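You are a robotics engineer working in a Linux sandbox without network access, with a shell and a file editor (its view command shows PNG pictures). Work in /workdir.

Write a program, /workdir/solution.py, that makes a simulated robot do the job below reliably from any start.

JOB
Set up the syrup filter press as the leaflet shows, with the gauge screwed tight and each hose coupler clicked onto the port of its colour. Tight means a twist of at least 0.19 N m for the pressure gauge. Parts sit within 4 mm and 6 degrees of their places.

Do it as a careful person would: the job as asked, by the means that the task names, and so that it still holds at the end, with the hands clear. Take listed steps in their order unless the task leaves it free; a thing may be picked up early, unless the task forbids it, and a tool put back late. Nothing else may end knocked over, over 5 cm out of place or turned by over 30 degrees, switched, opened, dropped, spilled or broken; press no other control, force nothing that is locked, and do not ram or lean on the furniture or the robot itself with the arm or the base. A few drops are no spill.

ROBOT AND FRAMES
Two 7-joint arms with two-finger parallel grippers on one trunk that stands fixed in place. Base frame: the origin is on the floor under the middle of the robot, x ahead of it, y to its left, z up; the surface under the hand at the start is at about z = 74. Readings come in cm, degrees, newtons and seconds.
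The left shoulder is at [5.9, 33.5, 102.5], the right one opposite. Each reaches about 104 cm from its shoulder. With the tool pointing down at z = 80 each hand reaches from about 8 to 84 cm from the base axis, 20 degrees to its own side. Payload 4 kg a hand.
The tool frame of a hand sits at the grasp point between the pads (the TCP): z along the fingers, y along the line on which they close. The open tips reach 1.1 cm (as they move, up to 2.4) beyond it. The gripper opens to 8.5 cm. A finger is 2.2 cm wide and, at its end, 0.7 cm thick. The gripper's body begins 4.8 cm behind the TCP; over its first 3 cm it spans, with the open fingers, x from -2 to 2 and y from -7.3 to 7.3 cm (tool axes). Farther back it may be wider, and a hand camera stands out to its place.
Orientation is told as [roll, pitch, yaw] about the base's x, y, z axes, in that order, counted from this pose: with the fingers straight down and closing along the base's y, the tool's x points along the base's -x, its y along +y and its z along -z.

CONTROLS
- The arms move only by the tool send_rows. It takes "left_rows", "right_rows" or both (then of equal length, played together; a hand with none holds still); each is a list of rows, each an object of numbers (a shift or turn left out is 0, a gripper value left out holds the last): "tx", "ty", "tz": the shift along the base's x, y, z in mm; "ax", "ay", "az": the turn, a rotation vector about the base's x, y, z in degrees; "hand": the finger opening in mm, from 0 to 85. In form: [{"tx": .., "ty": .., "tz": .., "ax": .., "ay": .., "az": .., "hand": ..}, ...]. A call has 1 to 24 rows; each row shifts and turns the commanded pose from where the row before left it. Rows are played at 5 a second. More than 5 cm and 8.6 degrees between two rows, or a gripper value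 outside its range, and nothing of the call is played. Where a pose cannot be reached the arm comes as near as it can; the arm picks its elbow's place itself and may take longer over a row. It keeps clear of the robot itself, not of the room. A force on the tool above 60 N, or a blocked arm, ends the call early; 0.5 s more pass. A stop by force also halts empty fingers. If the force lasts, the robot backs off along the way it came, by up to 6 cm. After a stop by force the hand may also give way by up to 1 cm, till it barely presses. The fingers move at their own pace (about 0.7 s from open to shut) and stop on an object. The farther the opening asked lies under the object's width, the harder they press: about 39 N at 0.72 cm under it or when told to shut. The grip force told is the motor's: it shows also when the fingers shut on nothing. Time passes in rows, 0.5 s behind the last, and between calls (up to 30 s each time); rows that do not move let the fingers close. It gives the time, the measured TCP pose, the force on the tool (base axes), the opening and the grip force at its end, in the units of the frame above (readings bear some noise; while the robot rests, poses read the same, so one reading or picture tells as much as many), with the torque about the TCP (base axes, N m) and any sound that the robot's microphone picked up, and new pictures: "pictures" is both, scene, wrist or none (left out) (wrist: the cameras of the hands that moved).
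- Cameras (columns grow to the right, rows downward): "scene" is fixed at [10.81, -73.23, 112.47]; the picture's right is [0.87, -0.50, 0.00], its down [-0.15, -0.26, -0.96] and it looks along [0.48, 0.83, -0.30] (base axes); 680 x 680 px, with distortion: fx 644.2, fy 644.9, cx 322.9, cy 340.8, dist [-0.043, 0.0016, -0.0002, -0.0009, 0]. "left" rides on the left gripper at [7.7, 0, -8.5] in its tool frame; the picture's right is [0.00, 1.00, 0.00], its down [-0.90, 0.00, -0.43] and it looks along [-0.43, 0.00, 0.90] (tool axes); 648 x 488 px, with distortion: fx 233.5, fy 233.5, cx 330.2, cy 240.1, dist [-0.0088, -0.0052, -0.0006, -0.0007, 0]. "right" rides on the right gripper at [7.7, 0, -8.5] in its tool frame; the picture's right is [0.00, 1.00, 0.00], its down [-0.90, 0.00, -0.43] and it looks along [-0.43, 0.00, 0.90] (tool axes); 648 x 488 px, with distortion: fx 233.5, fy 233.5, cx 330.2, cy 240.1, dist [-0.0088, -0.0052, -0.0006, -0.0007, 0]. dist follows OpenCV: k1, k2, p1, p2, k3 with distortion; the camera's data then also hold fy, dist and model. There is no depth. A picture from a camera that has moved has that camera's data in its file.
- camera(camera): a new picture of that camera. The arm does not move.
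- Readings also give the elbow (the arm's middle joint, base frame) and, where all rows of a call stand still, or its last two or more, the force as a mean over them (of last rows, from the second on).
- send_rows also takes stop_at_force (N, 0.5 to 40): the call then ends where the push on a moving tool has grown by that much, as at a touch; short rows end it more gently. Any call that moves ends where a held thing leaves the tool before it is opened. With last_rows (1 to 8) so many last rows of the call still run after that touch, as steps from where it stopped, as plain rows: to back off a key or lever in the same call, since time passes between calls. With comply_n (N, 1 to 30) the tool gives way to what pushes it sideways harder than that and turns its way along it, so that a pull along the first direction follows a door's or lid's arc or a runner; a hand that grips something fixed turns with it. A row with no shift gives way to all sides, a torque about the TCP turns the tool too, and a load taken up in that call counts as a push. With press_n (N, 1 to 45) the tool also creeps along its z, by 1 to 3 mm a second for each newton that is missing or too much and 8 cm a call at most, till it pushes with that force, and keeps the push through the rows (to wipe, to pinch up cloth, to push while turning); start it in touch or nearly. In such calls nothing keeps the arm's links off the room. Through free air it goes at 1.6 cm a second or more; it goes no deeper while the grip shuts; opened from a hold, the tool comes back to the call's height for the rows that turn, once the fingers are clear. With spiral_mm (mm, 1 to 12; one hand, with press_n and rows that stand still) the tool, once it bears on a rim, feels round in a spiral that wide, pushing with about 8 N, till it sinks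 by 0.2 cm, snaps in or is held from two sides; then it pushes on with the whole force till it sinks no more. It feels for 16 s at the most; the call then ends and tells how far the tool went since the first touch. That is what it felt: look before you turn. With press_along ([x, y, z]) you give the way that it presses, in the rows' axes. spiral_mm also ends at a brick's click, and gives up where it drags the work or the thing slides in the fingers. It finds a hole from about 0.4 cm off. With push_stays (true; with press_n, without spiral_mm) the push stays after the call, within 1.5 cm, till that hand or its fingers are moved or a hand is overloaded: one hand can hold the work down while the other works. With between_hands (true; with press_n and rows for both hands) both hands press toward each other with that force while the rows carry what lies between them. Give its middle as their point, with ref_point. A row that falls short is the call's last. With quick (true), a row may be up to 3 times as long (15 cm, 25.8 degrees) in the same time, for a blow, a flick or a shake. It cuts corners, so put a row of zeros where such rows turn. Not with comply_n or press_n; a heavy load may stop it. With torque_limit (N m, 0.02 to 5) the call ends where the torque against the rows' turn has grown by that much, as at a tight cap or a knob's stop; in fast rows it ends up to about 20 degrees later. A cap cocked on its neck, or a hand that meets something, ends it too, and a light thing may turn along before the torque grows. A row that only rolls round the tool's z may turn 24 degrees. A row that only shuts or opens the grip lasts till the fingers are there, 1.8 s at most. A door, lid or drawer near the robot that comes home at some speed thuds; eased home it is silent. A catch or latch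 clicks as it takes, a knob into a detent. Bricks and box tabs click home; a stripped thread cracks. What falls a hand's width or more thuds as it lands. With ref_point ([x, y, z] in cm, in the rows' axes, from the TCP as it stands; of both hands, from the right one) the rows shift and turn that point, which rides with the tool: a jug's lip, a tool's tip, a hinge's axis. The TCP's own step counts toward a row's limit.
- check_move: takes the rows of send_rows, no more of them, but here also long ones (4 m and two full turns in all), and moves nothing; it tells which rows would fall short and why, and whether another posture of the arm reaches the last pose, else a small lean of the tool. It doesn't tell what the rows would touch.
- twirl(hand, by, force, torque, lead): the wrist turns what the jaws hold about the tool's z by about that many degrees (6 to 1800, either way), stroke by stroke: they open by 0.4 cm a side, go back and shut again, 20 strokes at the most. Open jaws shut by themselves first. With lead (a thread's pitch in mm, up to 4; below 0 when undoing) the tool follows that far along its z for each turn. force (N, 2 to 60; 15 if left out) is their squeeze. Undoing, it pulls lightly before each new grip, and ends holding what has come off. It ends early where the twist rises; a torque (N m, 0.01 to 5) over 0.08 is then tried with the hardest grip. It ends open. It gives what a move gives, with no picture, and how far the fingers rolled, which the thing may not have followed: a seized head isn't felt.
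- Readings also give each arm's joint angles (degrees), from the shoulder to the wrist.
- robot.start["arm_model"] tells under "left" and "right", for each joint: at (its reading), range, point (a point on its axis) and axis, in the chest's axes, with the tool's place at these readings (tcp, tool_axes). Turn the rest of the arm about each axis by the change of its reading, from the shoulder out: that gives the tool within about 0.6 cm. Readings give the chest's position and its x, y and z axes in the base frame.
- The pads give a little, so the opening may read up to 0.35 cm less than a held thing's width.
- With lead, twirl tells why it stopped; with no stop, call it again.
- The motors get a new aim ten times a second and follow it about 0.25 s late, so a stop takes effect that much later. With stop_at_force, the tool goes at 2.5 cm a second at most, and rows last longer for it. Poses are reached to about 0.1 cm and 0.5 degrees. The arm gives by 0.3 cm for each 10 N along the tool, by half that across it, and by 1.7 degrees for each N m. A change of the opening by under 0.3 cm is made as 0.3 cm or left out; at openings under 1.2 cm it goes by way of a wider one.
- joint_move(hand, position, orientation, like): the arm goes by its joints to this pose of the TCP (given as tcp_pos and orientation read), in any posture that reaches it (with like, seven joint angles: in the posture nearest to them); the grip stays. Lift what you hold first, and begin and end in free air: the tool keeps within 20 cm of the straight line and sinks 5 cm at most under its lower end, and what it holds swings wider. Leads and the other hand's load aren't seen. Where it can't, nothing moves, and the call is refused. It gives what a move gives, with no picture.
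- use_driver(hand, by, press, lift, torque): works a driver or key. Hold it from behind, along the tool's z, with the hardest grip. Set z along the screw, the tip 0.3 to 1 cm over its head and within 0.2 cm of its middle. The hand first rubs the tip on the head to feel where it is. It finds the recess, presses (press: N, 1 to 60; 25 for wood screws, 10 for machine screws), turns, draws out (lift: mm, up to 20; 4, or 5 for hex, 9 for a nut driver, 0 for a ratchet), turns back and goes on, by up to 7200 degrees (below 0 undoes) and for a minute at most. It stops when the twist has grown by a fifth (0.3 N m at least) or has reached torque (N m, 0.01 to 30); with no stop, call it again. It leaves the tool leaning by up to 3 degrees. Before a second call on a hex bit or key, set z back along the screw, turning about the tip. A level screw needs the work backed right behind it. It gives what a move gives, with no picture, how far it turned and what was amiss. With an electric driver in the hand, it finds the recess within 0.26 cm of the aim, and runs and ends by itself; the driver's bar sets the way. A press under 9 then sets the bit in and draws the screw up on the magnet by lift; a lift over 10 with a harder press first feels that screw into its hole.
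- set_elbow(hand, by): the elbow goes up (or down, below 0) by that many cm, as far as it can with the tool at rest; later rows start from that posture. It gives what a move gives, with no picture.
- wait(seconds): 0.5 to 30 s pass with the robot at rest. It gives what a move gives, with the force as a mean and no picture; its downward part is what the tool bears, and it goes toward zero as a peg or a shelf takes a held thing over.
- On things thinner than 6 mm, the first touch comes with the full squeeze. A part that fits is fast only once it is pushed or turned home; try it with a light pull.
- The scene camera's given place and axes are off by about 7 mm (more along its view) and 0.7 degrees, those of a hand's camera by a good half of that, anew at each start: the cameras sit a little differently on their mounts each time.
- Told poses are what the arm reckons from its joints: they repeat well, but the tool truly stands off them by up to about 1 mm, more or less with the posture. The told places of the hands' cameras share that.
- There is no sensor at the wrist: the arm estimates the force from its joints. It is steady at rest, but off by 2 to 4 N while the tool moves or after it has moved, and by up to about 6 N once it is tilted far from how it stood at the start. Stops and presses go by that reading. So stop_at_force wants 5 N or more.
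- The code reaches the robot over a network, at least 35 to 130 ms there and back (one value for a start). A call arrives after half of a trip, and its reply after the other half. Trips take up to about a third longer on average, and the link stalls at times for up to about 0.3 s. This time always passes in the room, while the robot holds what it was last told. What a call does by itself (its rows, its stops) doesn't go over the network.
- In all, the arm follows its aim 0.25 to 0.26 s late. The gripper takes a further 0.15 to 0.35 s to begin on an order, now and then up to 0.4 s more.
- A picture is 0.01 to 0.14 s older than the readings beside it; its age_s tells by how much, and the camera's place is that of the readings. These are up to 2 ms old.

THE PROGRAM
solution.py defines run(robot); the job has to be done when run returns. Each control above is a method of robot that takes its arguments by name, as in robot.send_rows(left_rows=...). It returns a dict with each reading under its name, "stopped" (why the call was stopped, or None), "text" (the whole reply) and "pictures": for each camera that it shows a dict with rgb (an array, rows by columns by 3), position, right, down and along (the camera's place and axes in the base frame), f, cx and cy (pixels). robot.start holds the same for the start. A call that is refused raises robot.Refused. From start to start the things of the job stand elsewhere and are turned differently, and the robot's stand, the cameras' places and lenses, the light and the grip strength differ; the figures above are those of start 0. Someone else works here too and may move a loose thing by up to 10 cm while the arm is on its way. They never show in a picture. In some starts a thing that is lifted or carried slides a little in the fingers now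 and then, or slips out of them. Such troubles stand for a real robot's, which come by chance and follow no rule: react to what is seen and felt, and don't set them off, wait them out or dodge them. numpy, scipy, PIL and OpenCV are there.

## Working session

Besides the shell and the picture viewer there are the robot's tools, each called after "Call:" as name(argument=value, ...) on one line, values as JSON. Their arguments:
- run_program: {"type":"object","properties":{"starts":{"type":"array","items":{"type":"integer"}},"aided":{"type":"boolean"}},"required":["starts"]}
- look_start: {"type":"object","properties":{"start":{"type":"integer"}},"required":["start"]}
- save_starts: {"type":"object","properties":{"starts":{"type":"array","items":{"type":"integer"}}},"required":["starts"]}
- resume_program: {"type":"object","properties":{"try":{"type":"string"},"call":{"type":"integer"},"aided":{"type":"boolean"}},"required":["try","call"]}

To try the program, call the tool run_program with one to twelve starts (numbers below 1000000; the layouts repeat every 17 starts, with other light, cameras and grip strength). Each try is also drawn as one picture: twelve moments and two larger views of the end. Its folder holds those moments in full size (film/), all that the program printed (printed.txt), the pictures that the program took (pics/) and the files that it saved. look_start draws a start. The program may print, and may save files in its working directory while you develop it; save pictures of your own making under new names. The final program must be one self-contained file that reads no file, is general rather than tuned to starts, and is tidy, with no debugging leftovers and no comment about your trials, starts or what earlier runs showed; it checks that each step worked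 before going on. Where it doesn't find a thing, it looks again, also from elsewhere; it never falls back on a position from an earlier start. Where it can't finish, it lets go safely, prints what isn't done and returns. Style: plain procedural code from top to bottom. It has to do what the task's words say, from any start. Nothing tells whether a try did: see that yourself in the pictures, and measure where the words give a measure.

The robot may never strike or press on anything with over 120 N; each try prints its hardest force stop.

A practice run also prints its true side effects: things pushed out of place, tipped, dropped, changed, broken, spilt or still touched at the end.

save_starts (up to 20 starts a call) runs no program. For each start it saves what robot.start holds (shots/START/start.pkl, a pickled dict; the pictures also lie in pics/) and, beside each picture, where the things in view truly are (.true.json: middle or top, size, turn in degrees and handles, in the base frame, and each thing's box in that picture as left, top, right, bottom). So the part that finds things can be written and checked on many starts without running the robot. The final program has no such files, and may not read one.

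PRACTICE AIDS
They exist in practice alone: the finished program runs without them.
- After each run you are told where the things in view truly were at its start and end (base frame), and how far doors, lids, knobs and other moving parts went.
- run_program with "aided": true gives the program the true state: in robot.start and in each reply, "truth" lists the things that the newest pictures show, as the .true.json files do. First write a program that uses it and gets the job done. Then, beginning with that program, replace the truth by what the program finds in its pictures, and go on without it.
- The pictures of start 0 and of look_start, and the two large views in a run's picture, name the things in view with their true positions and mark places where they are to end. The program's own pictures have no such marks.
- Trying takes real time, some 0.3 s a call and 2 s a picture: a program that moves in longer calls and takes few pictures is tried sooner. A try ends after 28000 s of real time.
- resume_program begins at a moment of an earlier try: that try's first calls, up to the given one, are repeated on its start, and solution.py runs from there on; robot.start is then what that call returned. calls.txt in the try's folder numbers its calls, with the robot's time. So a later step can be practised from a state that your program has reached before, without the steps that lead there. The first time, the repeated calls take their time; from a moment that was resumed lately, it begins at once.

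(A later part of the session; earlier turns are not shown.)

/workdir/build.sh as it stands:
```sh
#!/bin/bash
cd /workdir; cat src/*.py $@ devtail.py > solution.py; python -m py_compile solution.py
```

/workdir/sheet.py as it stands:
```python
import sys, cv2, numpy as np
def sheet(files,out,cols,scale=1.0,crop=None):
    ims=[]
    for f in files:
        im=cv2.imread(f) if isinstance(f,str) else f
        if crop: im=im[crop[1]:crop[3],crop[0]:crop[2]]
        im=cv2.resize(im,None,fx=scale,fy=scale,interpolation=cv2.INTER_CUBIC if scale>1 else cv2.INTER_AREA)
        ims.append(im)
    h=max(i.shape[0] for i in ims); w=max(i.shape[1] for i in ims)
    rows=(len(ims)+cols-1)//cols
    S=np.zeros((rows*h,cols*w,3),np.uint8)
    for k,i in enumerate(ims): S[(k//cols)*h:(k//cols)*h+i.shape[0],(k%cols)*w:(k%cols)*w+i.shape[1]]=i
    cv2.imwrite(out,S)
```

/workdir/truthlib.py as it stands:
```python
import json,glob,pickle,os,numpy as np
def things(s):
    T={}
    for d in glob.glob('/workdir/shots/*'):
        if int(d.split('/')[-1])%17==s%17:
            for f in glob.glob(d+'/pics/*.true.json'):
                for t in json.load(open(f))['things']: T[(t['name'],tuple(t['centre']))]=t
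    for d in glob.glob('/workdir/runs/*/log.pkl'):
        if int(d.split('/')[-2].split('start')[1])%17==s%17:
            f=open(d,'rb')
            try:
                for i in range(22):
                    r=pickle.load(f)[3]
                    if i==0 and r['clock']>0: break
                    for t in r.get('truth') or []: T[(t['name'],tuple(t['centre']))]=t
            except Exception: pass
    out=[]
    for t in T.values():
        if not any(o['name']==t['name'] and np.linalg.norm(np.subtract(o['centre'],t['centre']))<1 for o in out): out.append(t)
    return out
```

```bash
cd /workdir && cat src/d_plan.py src/e_steps.py
```

```text
# ---------------------------------------------------------------- choosing a grip

APPROACH, LIFT, OPEN_BY = 5.0, 6.0, 1.2
DIRECT = 2.0  # a way that costs more is worse than laying the part down and gripping it anew


def side_grips(base, extra, width, half, heights, floors, overhangs, most_tilt, breadth=None):
    """Grips across a width, along the y of a base frame; the more of the face lies under the pads, the cheaper.

    The face reaches half to either side and over some heights. The pads end at a floor
    height and overhang the edge of the face that is farther from the hand.
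    """
    breadth = breadth or half
    face = np.array(list(product(np.linspace(-breadth, breadth, 15), [0], np.linspace(*heights, 25))))
    for tilt, floor, overhang in product(span(most_tilt, 10), floors, overhangs):
        sine, cosine = np.sin(np.radians(min(abs(tilt), 90))), np.cos(np.radians(tilt))
        for side in {np.sign(tilt) or 1, np.sign(tilt) or -1}:
            tips = frame((side * (1.1 * abs(cosine) - half - overhang), 0, floor + 1.1 * sine), 0, tilt)
            x, _, z = apply(inv(tips), face).T
            covered = (abs(x) < 1.1) & (z > 0) & (z < 3.7)
            area = covered.mean() * 2 * breadth * np.ptp(heights)
            if area > 0.9:
                cost = extra + 1.2 / area + 0.3 * abs(x[covered].mean()) + ((tilt - 10) / 130) ** 2
                tool = backed(base @ tips @ FINGERS_DOWN, tip_reach(width))
                yield Record(tool=tool, width=width, opening=width + OPEN_BY, slack=0.0, cost=cost)


@lru_cache(None)
def grips_on(kind):
    """The tool poses, in a part's frame, by which it is best held."""
    if kind in THICK:
        floors = (EAR_TOP + 0.3, TALL["frame"] + 0.25, TALL["waffle"] + 0.25)
        tab = (EAR_TOP, TALL[kind]), floors, (-0.25, 0.25, 0.75, 1.25, 1.75), 90
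        return [*side_grips(frame(), 0, TAB_WIDTH, THICK[kind] / 2, *tab),
                *side_grips(frame(yaw=90), 0.4, THICK[kind], TAB_WIDTH / 2, *tab)]
    if kind in COUPLERS:
        return [*side_grips(frame(), 0, 2 * COUPLER_RADIUS, COUPLER_RADIUS, (0, 2.4), (0.3,), (-0.25, -0.8), 140, 0.5)]
    return [*side_grips(frame(), 0, GAUGE_WIDTH, 0.85, (1.35, 3.0), (0.6, 1.1), (0.25, 0.5, 0.8), 150, 0.5)]


def rim_grips(kind):
    """Yields grips on the ears, sides and foot of a plate whose tab cannot be reached."""
    ear = frame((0, 0, (EAR_LOW + EAR_TOP) / 2), roll=-90)
    yield from side_grips(ear, 1, EAR_TOP - EAR_LOW, THICK[kind] / 2, (5.45, 7.2), (5.7,), (-0.25, 0.25, 0.75), 90)
    upper, lower = [(5.45, 6.3, -90), (7.2, 8.75, -90), (4.5, EAR_TOP, 0)], [(5.45, 2, -90), (0, 0, 180), (4, 0, 180)]
    for y, z, roll in upper + lower * (kind != "wedge"):
        yield from side_grips(frame((0, y, z), roll=roll) @ frame(yaw=90), 1, THICK[kind], 1.5, (-2.5, 0), (-2.5,), (0,), 50)


def pinch_pose(width, middle, flip, roll, tilt, depth, along, aside):
    """A tool pose across a coupler's axis, or from end to end where the width is its length."""
    if width == COUPLER_LENGTH:
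        tips = frame((0, along, middle), pitch=90 + tilt / 4) @ frame((0, 0, -depth), 90 + flip)
    else:
        tips = frame((0, 0, middle + along), pitch=90 + tilt) @ frame((0, aside, -depth), flip)
    return backed(frame(yaw=roll) @ tips @ FINGERS_DOWN, tip_reach(width))


def pinches(part):
    """Yields the roomiest finger tip grips on a coupler that lies in a corner, by a random search."""
    world, random = surroundings(part), np.random.default_rng(0)
    top = heading(part.pose[2, :2])
    low, high = np.array([[top - 50, -60, 0.3, -0.6, -0.3], [top + 50, 60, 0.9, 0.6, 0.3]])
    styles = (2 * COUPLER_RADIUS, 1.2), (BARB_WIDTH, 3.7), (COUPLER_LENGTH, COUPLER_LENGTH / 2)
    for (width, middle), hand, flip in product(styles, HANDS, (0, 180)):
        trials = random.uniform(low, high, (150, 5))
        for scatter in (0.15, 0.1, 0.06, 0.04, 0.02, 0):
            tools = np.array([pinch_pose(width, middle, flip, *trial) for trial in trials])
            placed = part.pose @ tools
            room = np.min([clearance(hand, placed, gap, world) for gap in (width, width + 0.9)], 0)
            hardest = strain(hand, np.array([placed, backed(placed, APPROACH), shifted(placed, LIFT * UP)])).max(0)
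            costs = (3.0 - 4 * np.minimum(room, 0.3) - trials[:, 2] + abs(trials[:, 3:]) @ (0.3, 1)
                     + 20 * np.maximum(hardest - 0.9, 0))
            best = np.argsort(costs)[:10]
            jitter = random.normal(size=(60, 5)) * (high - low) * scatter
            trials = np.vstack([trials[best], np.clip(trials[random.choice(best, 60)] + jitter, low, high)])
        if room[best[0]] > -0.5:
            yield Record(tool=tools[best[0]], width=width, opening=width + 0.9, cost=costs[best[0]],
                         slack=max(0.05 - room[best[0]], 0))


def symmetries(kind):
    return np.array([frame(yaw=yaw) for yaw in range(0, 360, 180 if kind in THICK else 15)])


def effort(hand, tools, slack=0.0):
    """The cost of the hardest among some tool poses (last axis); infinite out of reach."""
    most = strain(hand, tools).max(-1)
    return np.where(most <= 1 + slack / 2, 0.7 * most ** 2, np.inf)


def with_retreat(tools):
    """Adds the poses by which the open hand leaves the last of some tool poses."""
    last = tools[..., -1:, :, :]
    return np.concatenate([tools, backed(last, APPROACH / 2), backed(last, APPROACH)], -3)


def unobstructed(hand, options, costs, width, opening, world, slack):
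    """Which rows of tool poses are within reach and, but for some slack, touch nothing."""
    left = np.flatnonzero(np.isfinite(costs))
    for keys, gap in ((np.s_[-3:-2], width), (np.s_[-3:], opening), (np.s_[:-3], width)):
        if len(left):
            spare = clearance(hand, options[left, keys].reshape(-1, 4, 4), gap, world)
            left = left[spare.reshape(len(left), -1).min(1) >= -slack]
    return left


def plans(part, goals, most=20.0, grips=None):
    """Yields ways to take a part and set it at one of the goals, the cheapest first, up to a cost."""
    world, turns, grips = surroundings(part), symmetries(part.kind), grips or grips_on(part.kind)
    tools = np.array([grip.tool for grip in grips])[:, None, None]
    taking = np.array([shifted(part.pose, LIFT * UP), part.pose])
    keys = [with_retreat(way @ turns[:, None] @ tools) for way in [taking] + [goal.way for goal in goals]]
    efforts = {hand: [effort(hand, options) for options in keys] for hand in HANDS}
    queue = [(grip.cost + goal.cost + efforts[hand][0][g].min() + efforts[hand][n][g].min(), hand, g, n, ())
             for hand, (g, grip), (n, goal) in product(HANDS, enumerate(grips), enumerate(goals, 1))]

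    @lru_cache(None)
    def free(hand, g, n):
        return unobstructed(hand, keys[n][g], efforts[hand][n][g], grips[g].width, grips[g].opening,
                            goals[n - 1].world if n else world, grips[g].slack)

    heapify(queue)
    while queue and queue[0][0] < most:
        cost, hand, g, n, checked = heappop(queue)
        grip, goal = grips[g], goals[n - 1]
        if checked:
            yield Record(hand=hand, grip=grip, tool=turns[checked[0]] @ grip.tool, goal=goal, cost=cost)
        elif len(free(hand, g, 0)) and len(free(hand, g, n)):
            firsts, lasts = free(hand, g, 0), free(hand, g, n)
            swing = (posture(hand, keys[0][g][firsts, 0]).joints[:, None]
                     - posture(hand, keys[n][g][lasts, 0]).joints)
            total = efforts[hand][0][g][firsts, None] + efforts[hand][n][g][lasts] + norm(swing, axis=2) / 1000
            heappush(queue, (grip.cost + goal.cost + total.min(), hand, g, n, (firsts[total.min(1).argmin()],)))


def cheapest(part, goals, most):
    return next((plan.cost for plan in plans(part, goals, most)), np.inf)


def deliveries(hand, part, goals):
    """Yields the tool poses that take a held part to one of the goals, the cheapest first."""
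    now, width = tool_pose(hand), opening_of(hand)
    for slack in (0.1, 0.25, 0.45):
        found = []
        for goal in goals:
            keys = with_retreat(goal.way @ symmetries(part.kind)[:, None] @ inv(part.pose) @ now)
            swing = norm(posture(hand, keys[:, 0]).joints - posture(hand, now).joints, axis=1)
            costs = goal.cost + effort(hand, keys, slack) + np.sqrt(swing) / 25
            found += [(costs[n], keys[n, :-2])
                      for n in unobstructed(hand, keys, costs, width, width + OPEN_BY, goal.world, slack)]
        for _, tools in sorted(found, key=lambda one: one[0])[:2]:
            yield tools


def on_stand(x, y, z, yaw=0.0):
    return S.stand.pose @ frame((x, y, z), yaw)


def in_stand(part):
    return inv(S.stand.pose) @ part.pose


def along_rails(plate):
    return apply(in_stand(plate), (0, 0, EAR_LOW))[0]


def stack_end():
    """Where the plates that hang in the stand end, along its x."""
    return max([HEAD_FACE] + [along_rails(plate) + THICK[plate.kind] / 2 for plate in S.stack])


def stack_place(index):
    """Where the middle of a plate of the closed stack belongs, along the stand's x."""
    return HEAD_FACE + sum(THICK[kind] + 0.01 for kind in STACK[:index]) + THICK[STACK[index]] / 2


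def pushed_stack(face):
    """The plates in the stand as they will be when pushed as far as a face."""
    pushed = []
    for plate in S.stack[::-1]:
        excess = max(along_rails(plate) + THICK[plate.kind] / 2 - face, 0)
        pushed.insert(0, thing(plate.kind, shifted(plate.pose, -excess * S.stand.pose[:3, 0])))
        face -= THICK[plate.kind]
    return pushed


def plate_goal(part, gap):
    """Down behind the stack and along the rails: home, or short of it by a gap, to be gripped anew."""
    half = THICK[part.kind] / 2
    end = stack_end() + gap + half if gap else stack_place(len(S.stack))
    entry = end if gap else min(stack_end() + half + 0.7, (stack_end() + TAIL_FACE) / 2)
    top = PLATE_SEAT + max([EAR_TOP] + [TALL[plate.kind] for plate in S.stack]) + 0.8
    corners = (entry, top), (entry, PLATE_SEAT + 0.25), (end, PLATE_SEAT + 0.25), (end, PLATE_SEAT)
    cost = 0 if not gap else 1.0 + 0.1 * gap if end + half + 0.5 < TAIL_FACE else np.inf
    return Record(way=np.array([on_stand(x, 0, z) for x, z in corners]), cost=cost,
                  world=surroundings(part, *S.stack, added=pushed_stack(end - half)))


def port_pose(kind, height):
    return on_stand(PORT_X, PORT_Y if COLOUR[kind] == "green" else -PORT_Y, height)


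def goals_for(part):
    """Where a part belongs: each goal has the part's way in, a cost, and what is in the way."""
    if part.kind in THICK:
        return [plate_goal(part, gap) for gap in (0, 2.2, 4.0)]
    if part.kind in COUPLERS:
        way = [port_pose(part.kind, PORT_TOP + 2), port_pose(part.kind, PORT_SEAT)]
    else:
        way = [on_stand(PORT_X, 0, z, yaw) for z, yaw in
               ((PIPE_TOP + 2, 0), (PIPE_SEAT, -30), (PIPE_SEAT, 30), (PIPE_SEAT, 0))]
    return [Record(way=np.array(way), cost=0, world=surroundings(part))]


def seat_of(part):
    return goals_for(part)[0].way[-1]


def free_spots(part, count):
    """Roomy places on the table, well away from its edges."""
    spots = S.stand.pose[:3, 3] + level_shifts(44, 1)
    outside, near = off_table(spots), (S.stand.pose[:3, 3] + part.pose[:3, 3]) / 2
    merit = (distance(gather(others(part)), spots + 3 * UP, 9.0) - 0.04 * norm(spots - near, axis=1)
             - np.where(outside < 0, 0.3 * np.maximum(outside + 4, 0), np.inf))
    for _ in range(count):
        best = spots[merit.argmax()]
        merit[norm(spots - best, axis=1) < 10] = -np.inf
        yield best


def grounded(kind, turn):
    """The pose of a part, so turned, that rests on the origin."""
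    points = apply(turn, skin(solids(kind), 0.5))
    return shifted(turn, -np.r_[points[:, :2].mean(0), points[:, 2].min()])


def resting_poses(kind, spot):
    """The ways in which a part can be left at a spot of the table."""
    turns = [frame()] * (kind == "gauge") + [frame(yaw=yaw, pitch=90) for yaw in range(0, 360, 30)]
    return [shifted(grounded(kind, turn), spot) for turn in turns]


def rest_goal(part, pose, cost=0.0):
    return Record(way=np.array([shifted(pose, LIFT * UP), shifted(pose, 0.1 * UP)]), cost=cost, world=surroundings(part))


def layovers(part, most):
    """Goals from which a part can be gripped anew and brought to its place, if need be by way of an upright rest."""
    found, present, goals = [], part.pose, goals_for(part)
    rolls = (0, SIDEWAYS, -SIDEWAYS) if part.kind in THICK else ()
    groups = [(-0.2, [part.slot @ grounded(part.kind, frame(roll=roll)) for roll in rolls])]
    groups += [(0.8, resting_poses(part.kind, spot)) for spot in free_spots(part, 4)]
    for room, poses in groups:
        for part.pose in poses if len(found) < 8 else ():
            if room_for(gather(others(part)), part.pose[None], skin(part.solids, 1.0))[0] > room:
                upright = [goal for goal in found if lean(goal.way[-1]) < 80]
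                cost = min(cheapest(part, goals, most), 0.5 + cheapest(part, upright, 2 * most))
                if cost < np.inf:
                    found.append(rest_goal(part, part.pose, cost + 0.02 * norm(difference(present, part.pose)[0])))
    part.pose = present
    return found


# ---------------------------------------------------------------- looking round

SURVEY_HEIGHT = 39.0
LOOKOUTS = (44, 24, 0), (54, 17, 0), (40, 36, 25), (34, 20, 0)  # how far ahead and aside, and how far turned out
LIKELY = 0.2


def begin(robot):
    vars(S).clear()
    S.robot, S.reply, S.things, S.stack, S.table = robot, robot.start, [], [], TABLE_HEIGHT
    chest = frame(robot.start["chest position"])
    chest[:3, :3] = np.transpose(robot.start["chest axes"])
    S.shoulder = {hand: apply(chest, (6.0, 33.3 * SIDE[hand], 0)) for hand in HANDS}
    S.aim = {hand: tool_pose(hand) for hand in HANDS}
    S.mount = {hand: np.eye(4) for hand in HANDS}  # DEV
    S.stand, S.parking, S.fitted, S.events = None, {}, [], set()


def travel_to_any(hand, tools, costs, opening=None):
    """Goes to the cheapest of some tool poses that is free and can be reached."""
    swing = norm(posture(hand, tools).joints - posture(hand, S.aim[hand]).joints, axis=1)
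    costs = costs + effort(hand, tools[:, None]) + swing / 600
    order = [n for n in np.argsort(costs) if np.isfinite(costs[n])]
    world = surroundings()
    free = (n for n in order if clearance(hand, tools[n:n + 1], 8.5, world)[0] > 2.5)
    return any(travel(hand, tools[n], opening) for n in islice(free, 3))


@lru_cache(None)
def attitudes():
    """Tool poses at the origin in many orientations, and the tilt of each."""
    choices = [(0, 0)] + list(product((15, 30, 45, 60), range(0, 360, 30)))
    tools = [frame(yaw=toward, pitch=tilt) @ frame(yaw=turn - toward) @ FINGERS_DOWN
             for tilt, toward in choices for turn in range(0, 360, 30)]
    return np.array(tools), np.repeat([tilt for tilt, _ in choices], 12)


def park(hand, clear_of=None):
    """Takes a hand up and out to its own side, away from the stand and from a place."""
    middle = S.stand.pose[1, 3]
    wide = clear_of is not None and SIDE[hand] * (clear_of[1] - middle) > 14
    if hand in S.parking and norm(S.aim[hand][:3, 3] - S.parking[hand].place) < 1 and S.parking[hand].wide >= wide:
        return True
    tools, tilts = attitudes()
    places = [(32, middle + SIDE[hand] * aside, S.table + 36) for aside in range(76 if wide else 44, 20, -8)]
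    costs = np.concatenate([tilts / 60 + 0.4 * n for n in range(len(places))])
    if not travel_to_any(hand, np.vstack([shifted(tools, place) for place in places]), costs):
        return False
    S.parking[hand] = Record(place=S.aim[hand][:3, 3], wide=wide)
    return True


def view_of(hand, target, reach, turn=None, taken=()):
    """A picture of a place from about some distance, or None.

    turn is the yaw wished for the hand; the picture is to differ from those already taken.
    """
    tools, tilts = attitudes()
    tools = shifted(tools, target - tools[:, :3, :3] @ (3 - 0.1 * reach, 0, reach))
    world, eyes = surroundings(), tools[:, :3] @ (7.7, 0, -8.5, 1)
    costs = tilts / 80 + [2.0 * (first_hit(world, eye, target[None])[0] < 0.8) for eye in eyes]
    if turn is not None:
        costs += abs(wrap(heading(tools[:, :3, 1].T) - 90 - turn)) / 60
    for view in taken:
        costs += ramp(norm(eyes - view.told[:3, 3], axis=1), 16, 4)
    park(OTHER[hand], target)
    return look(hand) if travel_to_any(hand, tools, costs, 8.5) else None


def look_at(target, reach, views):
    """Adds a picture of a place to some views, by the hand on its side if it can; tells whether it did."""
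    for hand in sorted(HANDS, key=lambda hand: norm(S.shoulder[hand] - target) + 0.3 * norm(S.aim[hand][:3, 3] - target)):
        view = view_of(hand, target, reach, taken=views[-3:])
        if view:
            views.append(view)
            return True
    return False


def fit_leaflet(views):
    """Fits the leaflet together with the plinth that it stands on."""
    pair, shifts = [t for t in S.things if t.kind in ("leaflet", "plinth")], level_shifts(2.5, 0.25)
    best = shifts[sum(evidence(item, views, shifts, 1.0) for item in pair).argmax()]
    for item in pair:
        item.pose = shifted(item.pose, best)
    refine(pair, views, (0.4, 0.4, 0, 0, 0, 1.5), (3, 2, 1.5))


def find_press(views):
    """Finds the stand and the two racks and calibrates the cameras by them; tells whether all three fit."""
    S.things, S.mount = [], {hand: np.eye(4) for hand in HANDS}
    for kind in ("stand", *RACKS):
        S.things += filter(None, [detect(kind, views)])
    if len(S.things) < 3:
        return False
    refine(S.things, views, (0.7, 0.7, 0, 0, 0, 3), (14, 10, 8, 5, 3, 2, 1.5), calibrate=HANDS)
    report('first', S.things, views)  # DEV
    return all(edge_share(item, views)[0] > 0.45 for item in S.things)


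def survey():
    """Looks from high up, from place after place, till the things of the job are found; tells whether they are."""
    views = [make_view(hand, S.reply) for hand in HANDS]
    middle = np.mean([S.aim[hand][1, 3] for hand in HANDS]) + 7
    for ahead, aside, yaw in LOOKOUTS:
        for hand in HANDS:
            height = S.table + SURVEY_HEIGHT
            move(hand, [shifted(S.aim[hand], (-2, 0, max(0, height - S.aim[hand][2, 3])))])
            swing_to(hand, frame((ahead, middle + aside * SIDE[hand], height), 180 + yaw * SIDE[hand], 26) @ FINGERS_DOWN)
        views = views[-4:] + [look(hand) for hand in HANDS]
        if find_press(views):
            break
    else:
        return False
    S.stand, *racks = S.things
    leaflet = detect("leaflet", views)
    S.things += [leaflet, thing("plinth", leaflet.pose @ inv(LEAFLET_ON_PLINTH))]
    for hand, rack in zip(HANDS[::-1], sorted(racks, key=lambda rack: rack.pose[1, 3])):
        views += filter(None, [view_of(hand, rack.pose[:3, 3] + 16 * UP, 9, -90 * SIDE[hand])])
    refine([S.stand, *racks], views, (0.7, 0.7, 0, 0, 0, 3), (8, 5, 3, 2, 1.5, 1.5), calibrate=HANDS)
    fit_leaflet(views)
    report('second', S.things, views)  # DEV
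    S.things = others(*racks)
    for rack in racks:
        S.things.append(thing(rack.kind.replace("rack", "holder"), rack.pose))
        S.things += [thing(kind, rack.pose @ frame(slot)) for kind, slot in zip(RACKS[rack.kind], slots(rack.kind))]
    for item in S.things:
        item.seen = True
    for kind in FITTINGS:
        part = detect(kind, views)
        report('glimpse', [part] if part else [], views)  # DEV
        if part and part.score > LIKELY:
            S.things.append(part)
    corners = np.vstack([apply(t.pose, skin(t.solids, 30)) for t in S.things])
    S.ground = cv2.convexHull(corners[:, :2].astype(np.float32))
    return True


def with_riders(base):
    """A thing and the parts that rest on it."""
    solid = gather([base])
    return [base] + [t for t in S.things if t.kind in COLOUR and t.pose[2, 3] > S.table + 0.5
                     and room_for(solid, t.pose[None], skin(t.solids, 2))[0] < 0.3]


def follow_if_moved(group, views):
    """Where things that move as one are in sight but not as known, searches for them and takes a clear fit."""
    def share():
        votes, counts = zip(*[edge_votes(item, views) for item in group])
        return np.sum(votes) / sum(counts) if sum(counts) > 150 else np.nan

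    def place(poses):
        for item, pose in zip(group, poses):
            item.pose = pose

    known = best = np.array([item.pose for item in group])
    print('share', group[0].kind, round(share(), 2))  # DEV
    if not share() < 0.3:
        return
    for reach, step, blur in ((11, 0.5, 2.0), (1.0, 0.2, 1.0), (0.3, 0.1, 0.5)):
        shifts, fits = level_shifts(reach, step), []
        for yaw in span(3 * reach, 4 * step):
            poses = turned(best, yaw * UP, best[0, :3, 3])
            place(poses)
            scores = sum(evidence(item, views, shifts, blur) for item in group)
            fits.append((scores.max(), shifted(poses, shifts[scores.argmax()])))
        best = max(fits, key=lambda fit: fit[0])[1]
    place(best)
    print('MOVED', group[0].kind, round(share(), 2), *difference(known[0], best[0]))  # DEV
    if not share() > 0.45:
        place(known)


def overviews(near):
    """Places to look at: one where a thing was last, then others all round the stand."""
    places = [S.stand.pose[:3, 3] + (ahead, aside, 0) for ahead, aside in product((-12, 8), (0, -20, 20, -42, 42))]
    return [np.r_[place[:2], S.table + 8] for place in sorted([near, *places], key=lambda place: norm(place - near))]


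def find_on_table(part, views):
    """A coupler or the upright gauge on the table, confirmed from close by, or None."""
    guess = detect(part.kind, views)
    report('found', [guess] if guess else [], views)  # DEV
    if guess and guess.score > LIKELY and look_at(apply(guess.pose, 2 * UP), 10, views):
        guess = detect(part.kind, views[-2:])
        if guess and guess.score > LIKELY and track(guess, views[-1]):
            return guess
    return None


def find_fallen(part, views, least, refuted):
    """A part in any pose, confirmed from two sides with at least some share of its edges, or None.

    Places that a close look does not confirm are added to the refuted ones.
    """
    large, guess = part.kind in THICK, locate(part, views, refuted)
    for _ in range(2):
        report('guess', [guess], views)  # DEV
        if guess.score < LIKELY:
            break
        place, close = guess.place, []
        S.things.append(guess)
        for _ in range(2):
            look_at(place, 18 if large else 10, close)
        S.things, guess.source = others(guess), part.source
        guess = locate(guess, views[-2:] + close if large or len(close) < 2 else close)
        report('located', [guess], close)  # DEV
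        clear = close and is_seen(guess, close) and guess.score > (LIKELY if part.kind in COUPLERS else least)
        if clear and norm(guess.place - place) < (3 if large else 1.5):
            return guess
        refuted.append(place)
        if not clear:
            break
    return None


def find(part):
    """Looks for a loose part afresh, from place after place; tells whether it is found."""
    S.things, views, refuted = others(part), [], []
    as_laid_out = part.kind in COUPLERS or (part.kind == "gauge" and not part.fell and lean(part.pose) < 10)
    for place in overviews(part.pose[:3, 3]):
        if not look_at(place, 22, views):
            continue
        for base in [t for t in S.things if t.kind.endswith(("stand", "holder"))]:
            follow_if_moved(with_riders(base), views[-3:])
        found = find_on_table(part, views[-3:]) if as_laid_out else None
        if not found and len(views) > 2:
            found = find_fallen(part, views[-4:], 0.56 - 0.02 * len(views), refuted)
        if found:
            part.pose, part.seen = found.pose, True
            S.things.append(part)
            return True
    return False
```

```bash
cd /workdir && cat src/f_steps.py src/y_dev.py devtail.py
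```

```text
# ---------------------------------------------------------------- close looks

def is_seen(part, views):
    """Whether close views show a part as its pose says."""
    if part.kind in COUPLERS:
        return (edge_share(part, views)[0] > 0.25 and colour_share(part, views)[0] > 0.6
                and spill(part, views)[0] < (0.15 if part.pose[2, 3] < S.table + 5 else 1))
    return edge_share(part, views)[0] > (0.47 if part.kind == "gauge" else 0.38)


def track(part, view):
    """Fits a resting part to a close view; tells whether it is about where it was expected.

    A view from low down tells little about how far off the part is, so that stays as it was known.
    """
    pivot = part.pose[:3, 3]
    poses = [turned(part.pose, yaw * UP, pivot) for yaw in span(12 if part.kind in COUPLERS else 3, 3)]
    best_pose(part, [view], poses, level_shifts(0.7, 0.1), 1.0, evidence if part.kind == "gauge" else likeness)
    refine([part], [view], (0.3, 0.3, 0, 0, 0, 3), (3, 2, 1.5))
    part.seen = is_seen(part, [view])
    report('track', [part], [view])  # DEV
    ray = unit(pivot - view.told[:3, 3])
    ahead = unit(ray * (1, 1, 0))
    part.pose = shifted(part.pose, ahead * (ahead @ (pivot - part.pose[:3, 3])) * ramp(-ray[2], 0.8, 0.35))
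    return part.seen


def track_stand(view, *also_on_it):
    """Fits the stand to a view, and takes along what is on it."""
    follow_if_moved([S.stand, *S.stack, *S.fitted, *also_on_it], [view])
    before = S.stand.pose
    refine([S.stand], [view], (0.15, 0.15, 0, 0, 0, 0.7), (5, 3, 2, 1.5))
    for part in (*S.stack, *S.fitted, *also_on_it):
        part.pose = S.stand.pose @ inv(before) @ part.pose
    report('stand', [S.stand], [view])  # DEV


def track_held(hand, part, view):
    """Finds how a part sits between the pads: as it was taken, unless it has clearly slid by its weight."""
    pads, fits = tool_pose(hand) @ frame((0, 0, 1.2)), []
    was = part.pose  # DEV
    when_lifted = part.source @ inv(part.pose) @ pads
    downs = unit(np.array([when_lifted[2, :3], pads[2, :3]]) * (-1, 0, -1)) @ pads[:3, :3].T
    for slides in (NO_SHIFT, np.vstack([downs * length for length in np.arange(0.3, 1.7, 0.1)])):
        best_pose(part, [view], [part.pose], slides, 1.0, evidence)
        refine([part], [view], (0.1, 0.1, 0.1, 0.7, 1.5, 0.7), (4, 3, 2), pads)
        fits.append((evidence(part, [view])[0], part.pose))
    part.pose = fits[int(fits[1][0] > 1.1 * max(fits[0][0], 0) + 6)][1]
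    print('held scores', fits[0][0].round(1), fits[1][0].round(1))  # DEV
    print('held moved', *[pads[:3, :3].T @ v for v in difference(was, part.pose)])  # DEV
    report('held', [part], [view])  # DEV


# ---------------------------------------------------------------- taking and bringing

PRESS_GIVE = 0.05  # how far a press leaves the commanded pose under the tool at least, for each newton
MOST_SLIDE = 1.6  # how much lower than thought a part may hang in the fingers


def is_loaded(hand):
    return opening_of(hand) > 0.6 and S.reply[hand + "_grip_force"] > 8


def holding(hand):
    return is_loaded(hand) and not S.events & {SLIPPED, BUMPED}


def height_over(hand, tool):
    return tool_pose(hand)[2, 3] - tool[2, 3]


def carry(hand, part, tools, step=0.6, **options):
    """Moves a part as long as it is held; tells whether it got to the last pose."""
    if not holding(hand):
        return False
    held = inv(tool_pose(hand)) @ part.pose
    arrived = move(hand, tools, step, **options)
    part.pose = tool_pose(hand) @ held
    return arrived and holding(hand)


def rise_to(hand, pose):
    """Takes the open hand up in two goes, since a press leaves the commanded pose uncertain."""
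    for _ in range(2):
        move(hand, [pose], 0.6)
        S.aim[hand] = tool_pose(hand)


def let_go(hand, rise=0.0):
    if is_loaded(hand):
        set_fingers(hand, min(opening_of(hand) + OPEN_BY - 0.2, 8.5))
    if rise:
        rise_to(hand, shifted(S.aim[hand], rise * UP))
    move(hand, [backed(S.aim[hand], APPROACH)], 1.0)


def grasp(part, goals, grips=None):
    """Closes a hand on a part by a grip that suits one of the goals; returns the hand, or None."""
    part.seen = False
    for plan in islice(plans(part, goals, grips=grips), 6):
        hand, grip = plan.hand, plan.grip
        print('PLAN', part.kind, describe(plan))  # DEV
        park(OTHER[hand], part.pose[:3, 3])
        if BUMPED in S.events or travel(hand, backed(part.pose @ plan.tool, APPROACH), grip.opening):
            break
    else:
        return None
    if BUMPED in S.events or not track(part, look(hand)):
        return None
    tool, part.source, part.seen = part.pose @ plan.tool, part.pose, False
    move(hand, [backed(tool, APPROACH - 1), tool], 0.5, stop_at_force=10)
    if norm(difference(tool, tool_pose(hand))[0]) < 0.3:
        set_fingers(hand, 0)
        if abs(opening_of(hand) - grip.width) < 0.45:
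            off_middle = apply(inv(plan.tool), COUPLER_LENGTH / 2 * UP)[1] * (part.kind in COUPLERS)
            part.pose = shifted(part.pose, -off_middle * tool[:3, 1])
            return hand
        set_fingers(hand, grip.opening)
    move(hand, [backed(tool, APPROACH)], 1.0)
    return None


def pick_up(part, goals, grips=None):
    """Grasps and lifts a part, by feel if it has fallen and may be caught; returns the hand, or None."""
    hand = grasp(part, goals, grips)
    if hand:
        carry(hand, part, [shifted(S.aim[hand], LIFT * UP)], 1.0, **{"stop_at_force": 15} if part.fell else {})
    return hand if hand and holding(hand) else None


def bring_over(hand, part, make_goals):
    """Carries a part over a goal and lines it up by sight; returns the tool's way in, or None."""
    for attempt in range(5):
        for tools in deliveries(hand, part, make_goals(part)):
            shift, turn = difference(tool_pose(hand), tools[0])
            if attempt and norm(shift) < 0.8 and norm(turn) < 4:
                return tools
            if travel(hand, tools[0], load=part) or not holding(hand):
                break
        else:
            break
        if not holding(hand):
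            break
        view = look(hand)
        track_held(hand, part, view)
        track_stand(view)
    return None


def insert(hand, part, make_goals, enter):
    """Brings a held part to a goal and sets it in by a given means, in up to three goes."""
    for _ in range(3):
        tools = bring_over(hand, part, make_goals) if holding(hand) else None
        if tools is None:
            break
        if enter(hand, part, tools):
            return holding(hand)
        carry(hand, part, [shifted(S.aim[hand], -height_over(hand, tools[0]) * UP)])
    return False


def touch_down(hand, part, tools):
    """Lowers a part till it rests; tells whether it does so at about the goal's height."""
    resting = tools[-1] @ inv(tool_pose(hand)) @ part.pose
    carry(hand, part, [tools[0], shifted(tools[-1], -MOST_SLIDE * UP)], 0.25, stop_at_force=6)
    if height_over(hand, tools[-1]) > MOST_SLIDE:
        return False
    part.pose = resting
    return True


def set_down(hand, part, goals):
    """Lays a held part down at one of some goals; tells whether that worked."""
    if not insert(hand, part, lambda _: goals, touch_down):
        return False
    let_go(hand)
    return True


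def empty_hand(hand, part):
    """Puts a part that is still held back, else on a free spot, else on whatever lies below."""
    on_table = [pose for spot in free_spots(part, 3) for pose in resting_poses(part.kind, spot)]
    for poses in ([part.source], on_table):
        S.events.clear()
        if not is_loaded(hand) or set_down(hand, part, [rest_goal(part, pose) for pose in poses]):
            return
    move(hand, [shifted(S.aim[hand], (S.table - S.aim[hand][2, 3]) * UP)], 0.5, stop_at_force=6)
    let_go(hand)


def push_down(hand, force, poses=(), **options):
    """Presses down with a force, standing still or going through some poses, and eases off again."""
    rows = rows_through(S.aim[hand], poses) or 8 * [{}]
    if call("send_rows", **{hand + "_rows": rows}, press_n=force, press_along=[0, 0, -1], **options)["stopped"]:
        S.aim[hand] = tool_pose(hand)
    else:
        aim = [S.aim[hand], *poses][-1]
        reached = shifted(aim, height_over(hand, aim) * UP)
        S.aim[hand] = shifted(reached, -PRESS_GIVE * force * UP)
        move(hand, [reached])


def lay_over(part):
    """Moves a part to where it can be gripped well, unless it lies so; tells whether it had to."""
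    enough = DIRECT + 2 * (part.kind in THICK)
    if cheapest(part, goals_for(part), enough) < enough:
        return False
    goals = layovers(part, enough - 0.2)
    grips = None
    if part.kind in THICK:
        grips = [*grips_on(part.kind), *rim_grips(part.kind)]
    elif part.kind in COUPLERS and cheapest(part, goals, 20) > 20:
        grips = [*pinches(part)]
    if next(plans(part, goals, grips=grips), None) is None:
        return False
    hand = pick_up(part, goals, grips)
    if hand:
        set_down(hand, part, goals)
    return True


# ---------------------------------------------------------------- plates

def plate_offsets(plate):
    """How far the next plate is from its place: along the rails, across or up, and in degrees."""
    x, y, z = apply(in_stand(plate), (0, 0, TALL[plate.kind] / 2)) - (0, 0, PLATE_SEAT + TALL[plate.kind] / 2)
    yaw = wrap(2 * heading(in_stand(plate)[:3, 0])) / 2
    return abs(x - stack_place(len(S.stack))), np.hypot(y, z), np.hypot(yaw, lean(plate.pose))


def is_hanging(plate):
    along, across, angle = plate_offsets(plate)
    return along < TAIL_FACE - HEAD_FACE and across < 1 and angle < 12


def is_home(plate):
    along, across, angle = plate_offsets(plate)
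    return np.hypot(along, across) < 0.3 and angle < 4


def track_hanging(plate, view):
    """Fits a plate that has been let go on the rails."""
    ears = frame((0, 0, EAR_LOW))
    settled = shifted(plate.pose, (S.stand.pose[2, 3] + RAIL_TOP - (plate.pose @ ears)[2, 3]) * UP)
    upright = frame((settled @ ears)[:3, 3], heading(settled[:3, 0])) @ inv(ears)
    best_pose(plate, [view], [settled, upright], level_shifts(0.4, 0.1), 1.0)
    refine([plate], [view], (0.3, 0.3, 0.1, 2, 2, 2), (3, 2, 1.5), plate.pose @ ears)
    plate.seen = is_seen(plate, [view])


def lower_plate(hand, plate, tools):
    """Lowers a plate till its ears are just over the rails, then takes it along them."""
    if carry(hand, plate, [tools[0], shifted(tools[1], MOST_SLIDE * UP)], stop_at_force=8):
        carry(hand, plate, tools[1:2], 0.3, stop_at_force=8)
    early = height_over(hand, tools[1])
    if early > MOST_SLIDE:
        return False
    if S.reply["stopped"]:
        slid = (early + 0.35) * UP
        plate.pose, tools = shifted(plate.pose, -slid), shifted(tools, slid)
    carry(hand, plate, tools[1:], 0.3, stop_at_force=8)
    return True


def slide_home(hand, plate):
    """Takes a plate that hangs on the rails along them to the stack."""
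    way = goals_for(plate)[0].way[1:] @ frame(yaw=0 if in_stand(plate)[0, 0] > 0 else 180)
    carry(hand, plate, [shifted(S.aim[hand], 0.25 * UP), *way[1:] @ inv(plate.pose) @ tool_pose(hand)],
          0.3, stop_at_force=8)


def hang_plate(plate):
    """One go at hanging a plate against the stack, and a look at how it hangs."""
    home, hand = goals_for(plate)[:1], None
    if is_home(plate):
        pass
    elif is_hanging(plate) and cheapest(plate, home, 20) < 20:
        hand = grasp(plate, home)
        if hand:
            slide_home(hand, plate)
    elif not lay_over(plate):
        hand = pick_up(plate, goals_for(plate))
        hand = hand if hand and insert(hand, plate, goals_for, lower_plate) else None
    if hand:
        let_go(hand)
        view = look(hand)
        track_stand(view, plate)
        track_hanging(plate, view)
        report('placed', [plate], [view])  # DEV
    plate.done = plate.seen and is_home(plate)


# ---------------------------------------------------------------- couplers

def click_on(hand, coupler, tools):
    """Sets a coupler over its port; tells whether it sits on the port, clicked or not."""
    if carry(hand, coupler, [tools[0], shifted(tools[-1], -0.9 * UP)], 0.2, stop_at_force=6) or not holding(hand):
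        return False
    held = inv(tool_pose(hand)) @ coupler.pose
    if height_over(hand, tools[-1]) > 0.75:
        push_down(hand, 15, spiral_mm=5)
    coupler.pose = tool_pose(hand) @ held
    return CLICKED in S.events or -0.55 < height_over(hand, tools[-1]) < 0.75


def grip_barb(hand, coupler):
    """Shifts the grip from a standing coupler's body to its barb, where the fingers bear on its collar."""
    collar = gather([Record(pose=port_pose(coupler.kind, PORT_SEAT + 0.15), solids=coupler.solids[:2])])
    tools = np.array([shifted(S.aim[hand], rise * UP) for rise in np.arange(1.0, 6, 0.1)])
    clear = room_for(collar, tools, skin(finger_solids(BARB_WIDTH), 0.3)) > 0.1
    set_fingers(hand, 2 * COUPLER_RADIUS + OPEN_BY)
    rise_to(hand, tools[clear.argmax()])
    set_fingers(hand, 0)
    return abs(opening_of(hand) - BARB_WIDTH) < 0.6


def press_home(hand, coupler):
    """Presses a coupler that sits on its port harder and harder; tells whether it has clicked."""
    seated = S.aim[hand][2, 3]
    for force in (20, 28):
        if CLICKED not in S.events and S.aim[hand][2, 3] > seated - 0.3:
            push_down(hand, force)
    if CLICKED not in S.events and grip_barb(hand, coupler):
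        for force in (36, 45, 45):
            if CLICKED not in S.events:
                push_down(hand, force)
    return CLICKED in S.events


def fit_coupler(coupler):
    """One go at clicking a coupler onto its port."""
    hand = None if lay_over(coupler) else pick_up(coupler, goals_for(coupler))
    if hand and insert(hand, coupler, goals_for, click_on):
        coupler.done = press_home(hand, coupler)
        coupler.pose = seat_of(coupler)
        let_go(hand, 1.5)


# ---------------------------------------------------------------- gauge

THREAD_PITCH, TIGHT = 0.15, 0.19


def pipe_turn(tool, angle):
    """A tool pose, turned about the pipe and lowered or raised as the thread leads."""
    return shifted(turned(tool, angle * UP, on_stand(PORT_X, 0, 0)[:3, 3]), THREAD_PITCH * angle / 360 * UP)


def stroke_angles(hand, gauge, tool):
    """The angles, in tightening order, through which the hand is free to turn about the pipe."""
    ends = []
    for side in (1, -1):
        angles = side * np.arange(6, 85, 6)
        tools = np.array([pipe_turn(tool, angle) for angle in angles])
        free = (strain(hand, tools) < 0.9) & (clearance(hand, tools, GAUGE_WIDTH + OPEN_BY, surroundings(gauge)) > 0.3)
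        ends.append(side * max(30, 6 * np.cumprod(free).sum()))
    return np.linspace(*ends, int(np.ceil((ends[0] - ends[1]) / 7.5)) + 1)


def start_thread(hand, gauge, tools):
    """Sets the gauge on the pipe, turns it under a light push, and tells by a pull whether it has caught."""
    angles = stroke_angles(hand, gauge, tools[-1])
    carry(hand, gauge, [pipe_turn(tools[0], angle) for angle in np.linspace(0, angles[0], 12)])
    seated = pipe_turn(tools[-1], angles[0])
    missed = carry(hand, gauge, [shifted(seated, -0.4 * UP)], 0.15, stop_at_force=6)
    held = inv(tool_pose(hand)) @ gauge.pose
    if missed or not holding(hand) or height_over(hand, seated) > 0.8 + MOST_SLIDE:
        return False
    if gauge.misses:
        push_down(hand, 9, spiral_mm=5)
    push_down(hand, 6, [pipe_turn(S.aim[hand], angle - angles[0]) for angle in angles[1:]])
    gauge.pose, turned_in = tool_pose(hand) @ held, S.aim[hand]
    if carry(hand, gauge, [shifted(turned_in, 0.8 * UP)], 0.08, stop_at_force=7):
        gauge.misses += 1
        return False
    carry(hand, gauge, [turned_in])
    gauge.stroke = [pipe_turn(shifted(turned_in, -0.15 * UP), angle - angles[-1]) for angle in angles]
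    return True


def release_twist(hand):
    """Opens the fingers and tells the twist that they bore."""
    twist = S.reply[hand + "_wrist_torque"][2]
    set_fingers(hand, GAUGE_WIDTH + 1.0)
    return twist - S.reply[hand + "_wrist_torque"][2]


def screw_in(hand, stroke):
    """Turns the gauge stroke by stroke till it has twice in a row borne well over the twist that is asked."""
    borne = [0, release_twist(hand)]
    for _ in range(int(2500 / (7.5 * len(stroke))) + 6):
        here = np.argmin([norm(difference(S.aim[hand], tool)[1]) for tool in stroke])
        move(hand, stroke[here::-1])
        take_up_drift(hand)
        set_fingers(hand, 0)
        if abs(opening_of(hand) - GAUGE_WIDTH) > 0.45:
            return False
        if borne[-1] > 1.5 * TIGHT or not move(hand, stroke[1:], torque_limit=0.6):
            move(hand, [pipe_turn(S.aim[hand], -angle) for angle in range(1, 11)])
        borne.append(release_twist(hand))
        print('twist', round(borne[-1], 2))  # DEV
        if borne[-2] > 1.5 * TIGHT and borne[-1] > 2 * TIGHT:
            return True
    return False


def fit_gauge(gauge):
    """One go at screwing the gauge onto its pipe, or at going on with that."""
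    if gauge.threaded and norm(difference(gauge.pose, seat_of(gauge))[0]) < 0.8:
        hand = grasp(gauge, goals_for(gauge))
        if hand:
            gauge.stroke = [pipe_turn(S.aim[hand], angle) for angle in stroke_angles(hand, gauge, S.aim[hand])]
    else:
        hand = None if lay_over(gauge) else pick_up(gauge, goals_for(gauge))
        gauge.threaded = bool(hand) and insert(hand, gauge, goals_for, start_thread)
    if hand and gauge.threaded:
        gauge.done = screw_in(hand, gauge.stroke)
        gauge.pose = seat_of(gauge)
        let_go(hand)


# ---------------------------------------------------------------- the job

GOES = 12


def note_installed(part):
    if part.kind in THICK:
        for earlier, pushed in zip(S.stack, pushed_stack(along_rails(part) - THICK[part.kind] / 2)):
            earlier.pose = pushed.pose
    (S.stack if part.kind in THICK else S.fitted).append(part)


def install(kind):
    """Has goes at one step of the leaflet till it is seen, heard or felt to have worked; tells whether it has."""
    step = hang_plate if kind in THICK else fit_coupler if kind in COUPLERS else fit_gauge
    part = min([t for t in others(*S.stack) if t.kind == kind], key=lambda t: norm(in_stand(t)[:3, 3]),
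               default=thing(kind, S.stand.pose))
    for go in range(GOES):
        if not (part.seen or find(part)):
            return False
        if go: print('AGAIN', kind)  # DEV
        S.events.clear()
        step(part)
        part.fell |= SLIPPED in S.events
        for hand in filter(is_loaded, HANDS):
            empty_hand(hand, part)
        if part.done:
            note_installed(part)
            return True
    return False


def run(robot):
    begin(robot)
    to_do = [*STACK, *FITTINGS]
    if survey():
        while to_do and install(to_do[0]):
            del to_do[0]
        for hand in HANDS:
            park(hand)
    print("Not done: " + ", ".join(to_do) if to_do else "The press is set up.")
TRUTH = []
_NAMES = {'frame': 'filter frame', 'waffle': 'waffle plate', 'end plate': 'end plate', 'wedge': 'closing wedge', 'gauge': 'pressure gauge', 'red coupler': 'hose coupler', 'green coupler': 'hose coupler', 'stand': 'filter press stand', 'frame rack': 'slotted holder', 'waffle rack': 'slotted holder'}
def report(what, items, views):
    for item in items:
        h = TALL.get(item.kind) or {'gauge': 3.07, 'stand': 27.0}.get(item.kind, 5 if 'rack' in item.kind else 4.58)
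        c = apply(item.pose, (0, 0, h / 2))
        ts = [t for t in TRUTH if t['name'] == _NAMES.get(item.kind)]
        t = min(ts, key=lambda t: norm(c - t['centre'])) if ts else None
        rel = to_numbers(in_stand(item) @ frame((0, 0, EAR_LOW if item.kind in THICK else 0))) if what == 'placed' else np.r_[c, to_numbers(item.pose)[3:]]
        if what != 'placed' or item is items[-1]:
            print(what, item.kind, rel, 'edge', edge_share(item, views)[0].round(2), 'col', colour_share(item, views)[0].round(2), *(['err', (c - t['centre']).round(2), 'true yaw', t['yaw'], 'tilt', t['tilt']] if t else []))
    if len(views) > 3: print('   mounts', *[np.r_[difference(np.eye(4), S.mount[h])] for h in HANDS])
def describe(p):
    g = p.tool; tilt = (180 - lean(g)) * np.sign(g[2, 0] + 1e-6)
    return f"{p.hand[0]}{p.grip.width:.1f}/{tilt:.0f}{'g' if p.goal.cost else ''}{'s%.2f' % p.grip.slack if p.grip.slack else ''}:{p.cost:.1f}"
def judge():
    pass


# ---- development wrapper
import pickle as _pk, time as _tm
_run = run
class _Spy:
    def __init__(s, r): s.r = r; s.start = r.start; s.Refused = r.Refused; s.n = 0; s.f = open('log.pkl', 'wb'); s.t0 = _tm.process_time(); s.save('start', {}, r.start)
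    def save(s, name, k, r):
        r = dict(r)
        if r.get('truth') and r.get('pictures'): TRUTH[:] = r['truth']
        if r.get('pictures'): r['pictures'] = {c: {**p, 'rgb': cv2.imencode('.jpg', np.asarray(p['rgb'])[:, :, ::-1], [1, 96, cv2.IMWRITE_JPEG_SAMPLING_FACTOR, 0x111111])[1]} for c, p in r['pictures'].items()}
        st = dict(things=[(t.kind, t.pose.copy()) for t in getattr(S, 'things', [])], mount=dict(getattr(S, 'mount', {})), table=getattr(S, 'table', 74))
        _pk.dump((s.n, name, k, r, st), s.f); s.f.flush()
    def __getattr__(s, name):
        def f(**k):
            s.n += 1
            r = getattr(s.r, name)(**k); s.save(name, k, r)
            h = k.get('hand') or ('left' if 'left_rows' in k else 'right' if 'right_rows' in k else None)
            extra = [l[:230] for l in r['text'].split('\n') if not l.startswith(('left_', 'right_', 'chest', 'clock')) and 'joints allow' not in l]
            if name == 'check_move':
                if 'short' in r['text']: print(f'   #{s.n} check', extra)
            elif h: print(f'   #{s.n}', r['clock'], name[:5], h[0], {a: b for a, b in k.items() if not a.endswith('rows') and a not in ('hand', 'position', 'orientation', 'like', 'press_along')} or '', r[h + '_tcp_pos'], r[h + '_orientation'], 'F', r[h + '_ft_force'], 'T', r[h + '_wrist_torque'], 'w', r[h + '_grip_width'], 'q', [round(x) for x in r[h + '_joint angles']], *extra)
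            else: print(f'   #{s.n}', name, *k.values(), *[e for e in extra if 'sound' in e or 'heard' in e])
            return r
        return f
def run(robot):
    np.set_printoptions(precision=2, suppress=True, linewidth=200)
    spy = _Spy(robot); w = _tm.time()
    _run(spy)
    spy.camera(camera='scene'); judge()
    print('cpu', round(_tm.process_time() - spy.t0), 'wall', round(_tm.time() - w)); print(' ' * 2500)
```

```bash
cd /workdir && ./build.sh && cat off.py | head -80 && ls runs | tail -30
```

```text
"""offline helpers: load the sources, logs; draw"""
import glob, pickle, time, sys, os
src=''.join(open(f).read() for f in sorted(glob.glob('/workdir/src/*.py')))
open('/workdir/tmp/_all.py','w').write(src)
exec(compile(src,'/workdir/tmp/_all.py','exec'),globals())
np.set_printoptions(precision=2,suppress=True,linewidth=200)
from sheet import sheet
import truthlib
def load(d):
    out=[]
    if not os.path.exists(d+'/log.pkl'): d=glob.glob(f'/workdir/runs/{d}')[0]
    with open(d+'/log.pkl','rb') as f:
        while True:
            try: e=pickle.load(f)
            except Exception: break
            r=e[3]
            for c,p in (r.get('pictures') or {}).items(): p['rgb']=cv2.imdecode(p['rgb'],1)[:,:,::-1]
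            out.append(e)
    return out
class Fake:
    Refused=Exception
    def __init__(s,start): s.start=start
def draw(view,items=None,scale=2,crop=None):
    im=cv2.resize(view.rgb.astype(np.uint8)[:,:,::-1],None,fx=scale,fy=scale,interpolation=cv2.INTER_CUBIC).copy()
    items=S.things if items is None else items
    for it in items:
        world=gather(others(it)+[it,view.gripper])
        try: _,at,_=seen_edges(view,it,world,sample_step(it)/1.5)
        except ValueError: continue
        for u,v in (at+0.5)*scale-0.5: cv2.circle(im,(int(round(u*8)),int(round(v*8))),5,(255,0,255),-1,cv2.LINE_AA,3)
    if crop is not None:
        c=(pixels(projection(view),np.array([crop[0]]))[0]*scale).astype(int); h=crop[1]
        im=cv2.copyMakeBorder(im,h,h,h,h,0); c=np.clip(c,0,[im.shape[1]-2*h,im.shape[0]-2*h]); im=im[c[1]:c[1]+2*h,c[0]:c[0]+2*h]
    return im
def truth_world(s):
    """fills S.things from the saved truth of a layout"""
    begin(Fake(pickle.load(open(f'/workdir/shots/{s%17}/start.pkl','rb'))))
    T=truthlib.things(s); nc=0
    st=[t for t in T if 'stand' in t['name']][0]
    S.stand=thing('stand',frame((*st['centre'][:2],74),st['yaw'])); S.things.append(S.stand)
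    lf=[t for t in T if 'leaflet' in t['name']] or [dict(centre=[st['centre'][0]+25.5,st['centre'][1]],yaw=-90)]
    base=frame((*lf[0]['centre'][:2],74),lf[0]['yaw']+90)@frame((-9.63,0,0))
    S.things+=[thing('plinth',base),thing('leaflet',base@LEAFLET_ON_PLINTH)]
    for t in T:
        c=t['centre']
        if t['name'] in ('end plate','closing wedge'):
            rack='frame rack' if t['name']=='end plate' else 'waffle rack'; P=frame((*c[:2],74),t['yaw'])@frame((10 if rack=='frame rack' else -7.5,0,0))
            S.things.append(thing(rack.replace('rack','holder'),P))
            S.things+=[thing(k,P@frame(sl)) for sl,k in zip(slots(rack),RACKS[rack])]
        if 'gauge' in t['name']: S.things.append(thing('gauge',frame((*c[:2],74))))
        if 'coupler' in t['name']:
            S.things.append(thing(COUPLERS[nc],frame((*c[:2],75.14),t['yaw'])@frame((-2.3,0,0),0,90))); nc+=1
def restore(st):
    S.things=[thing(k,p.copy()) for k,p in st['things']]; S.mount=dict(st['mount'])
    if S.things: S.stand=S.things[0]
def views_of(L):
    """(index in log, view) for each camera call"""
    out=[]; last=L[0][3]
    for i,(n,name,k,r,st) in enumerate(L):
        if name=='camera' and k['camera']!='scene': out.append((i,make_view(k['camera'],{**last,'pictures':r['pictures']})))
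        elif 'left_tcp_pos' in r: last=r
    return out
def show(d,which,cols=3,scale=1,over=True):
    L=load(d); begin(Fake(L[0][3])); V=dict(views_of(L)); ims=[]
    for i in which:
        restore(L[min(i+1,len(L)-1)][4]); ims.append(draw(V[i],None if over else [],scale=scale))
    sheet(ims,'/workdir/tmp/s.png',cols)
def zoom(d,which,kind,cols=3,scale=4,half=220,over=True):
    L=load(d); begin(Fake(L[0][3])); V=dict(views_of(L)); ims=[]
    for i in which:
        restore(L[min(i+1,len(L)-1)][4]); v=V[i]
        it=min([t for t in S.things if t.kind==kind],key=lambda t:norm(t.pose[:3,3]-v.gripper.pose[:3,3]))
        ims.append(draw(v,None if over else [],scale=scale,crop=(apply(it.pose,(0,0,8 if kind in THICK else 2)),half)))
    sheet(ims,'/workdir/tmp/s.png',cols)
def state_at(d,i):
    """S as it was after call i"""
    L=load(d); begin(Fake(L[0][3])); restore(L[min(i+1,len(L)-1)][4])
    S.reply=[e[3] for e in L[:i+1] if 'left_tcp_pos' in e[3]][-1]; S.aim={h:tool_pose(h) for h in HANDS}
    inside = lambda t: (abs(in_stand(t)[:2, 3]) < (12, 7)).all()
    S.stack = sorted([t for t in S.things if t.kind in THICK and inside(t) and t.pose[2, 3] < 77], key=lambda t: in_stand(t)[0, 3])
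018_start33
018_start34
018_start35
018_start36
018_start37
018_start38
018_start39
018_start40
018_start41
018_start42
019_start33
019_start43
019_start44
019_start45
019_start46
019_start47
019_start49
019_start50
020_start0
020_start1
020_start10
020_start12
020_start14
020_start2
020_start3
020_start4
020_start5
020_start6
020_start8
020_start9
```

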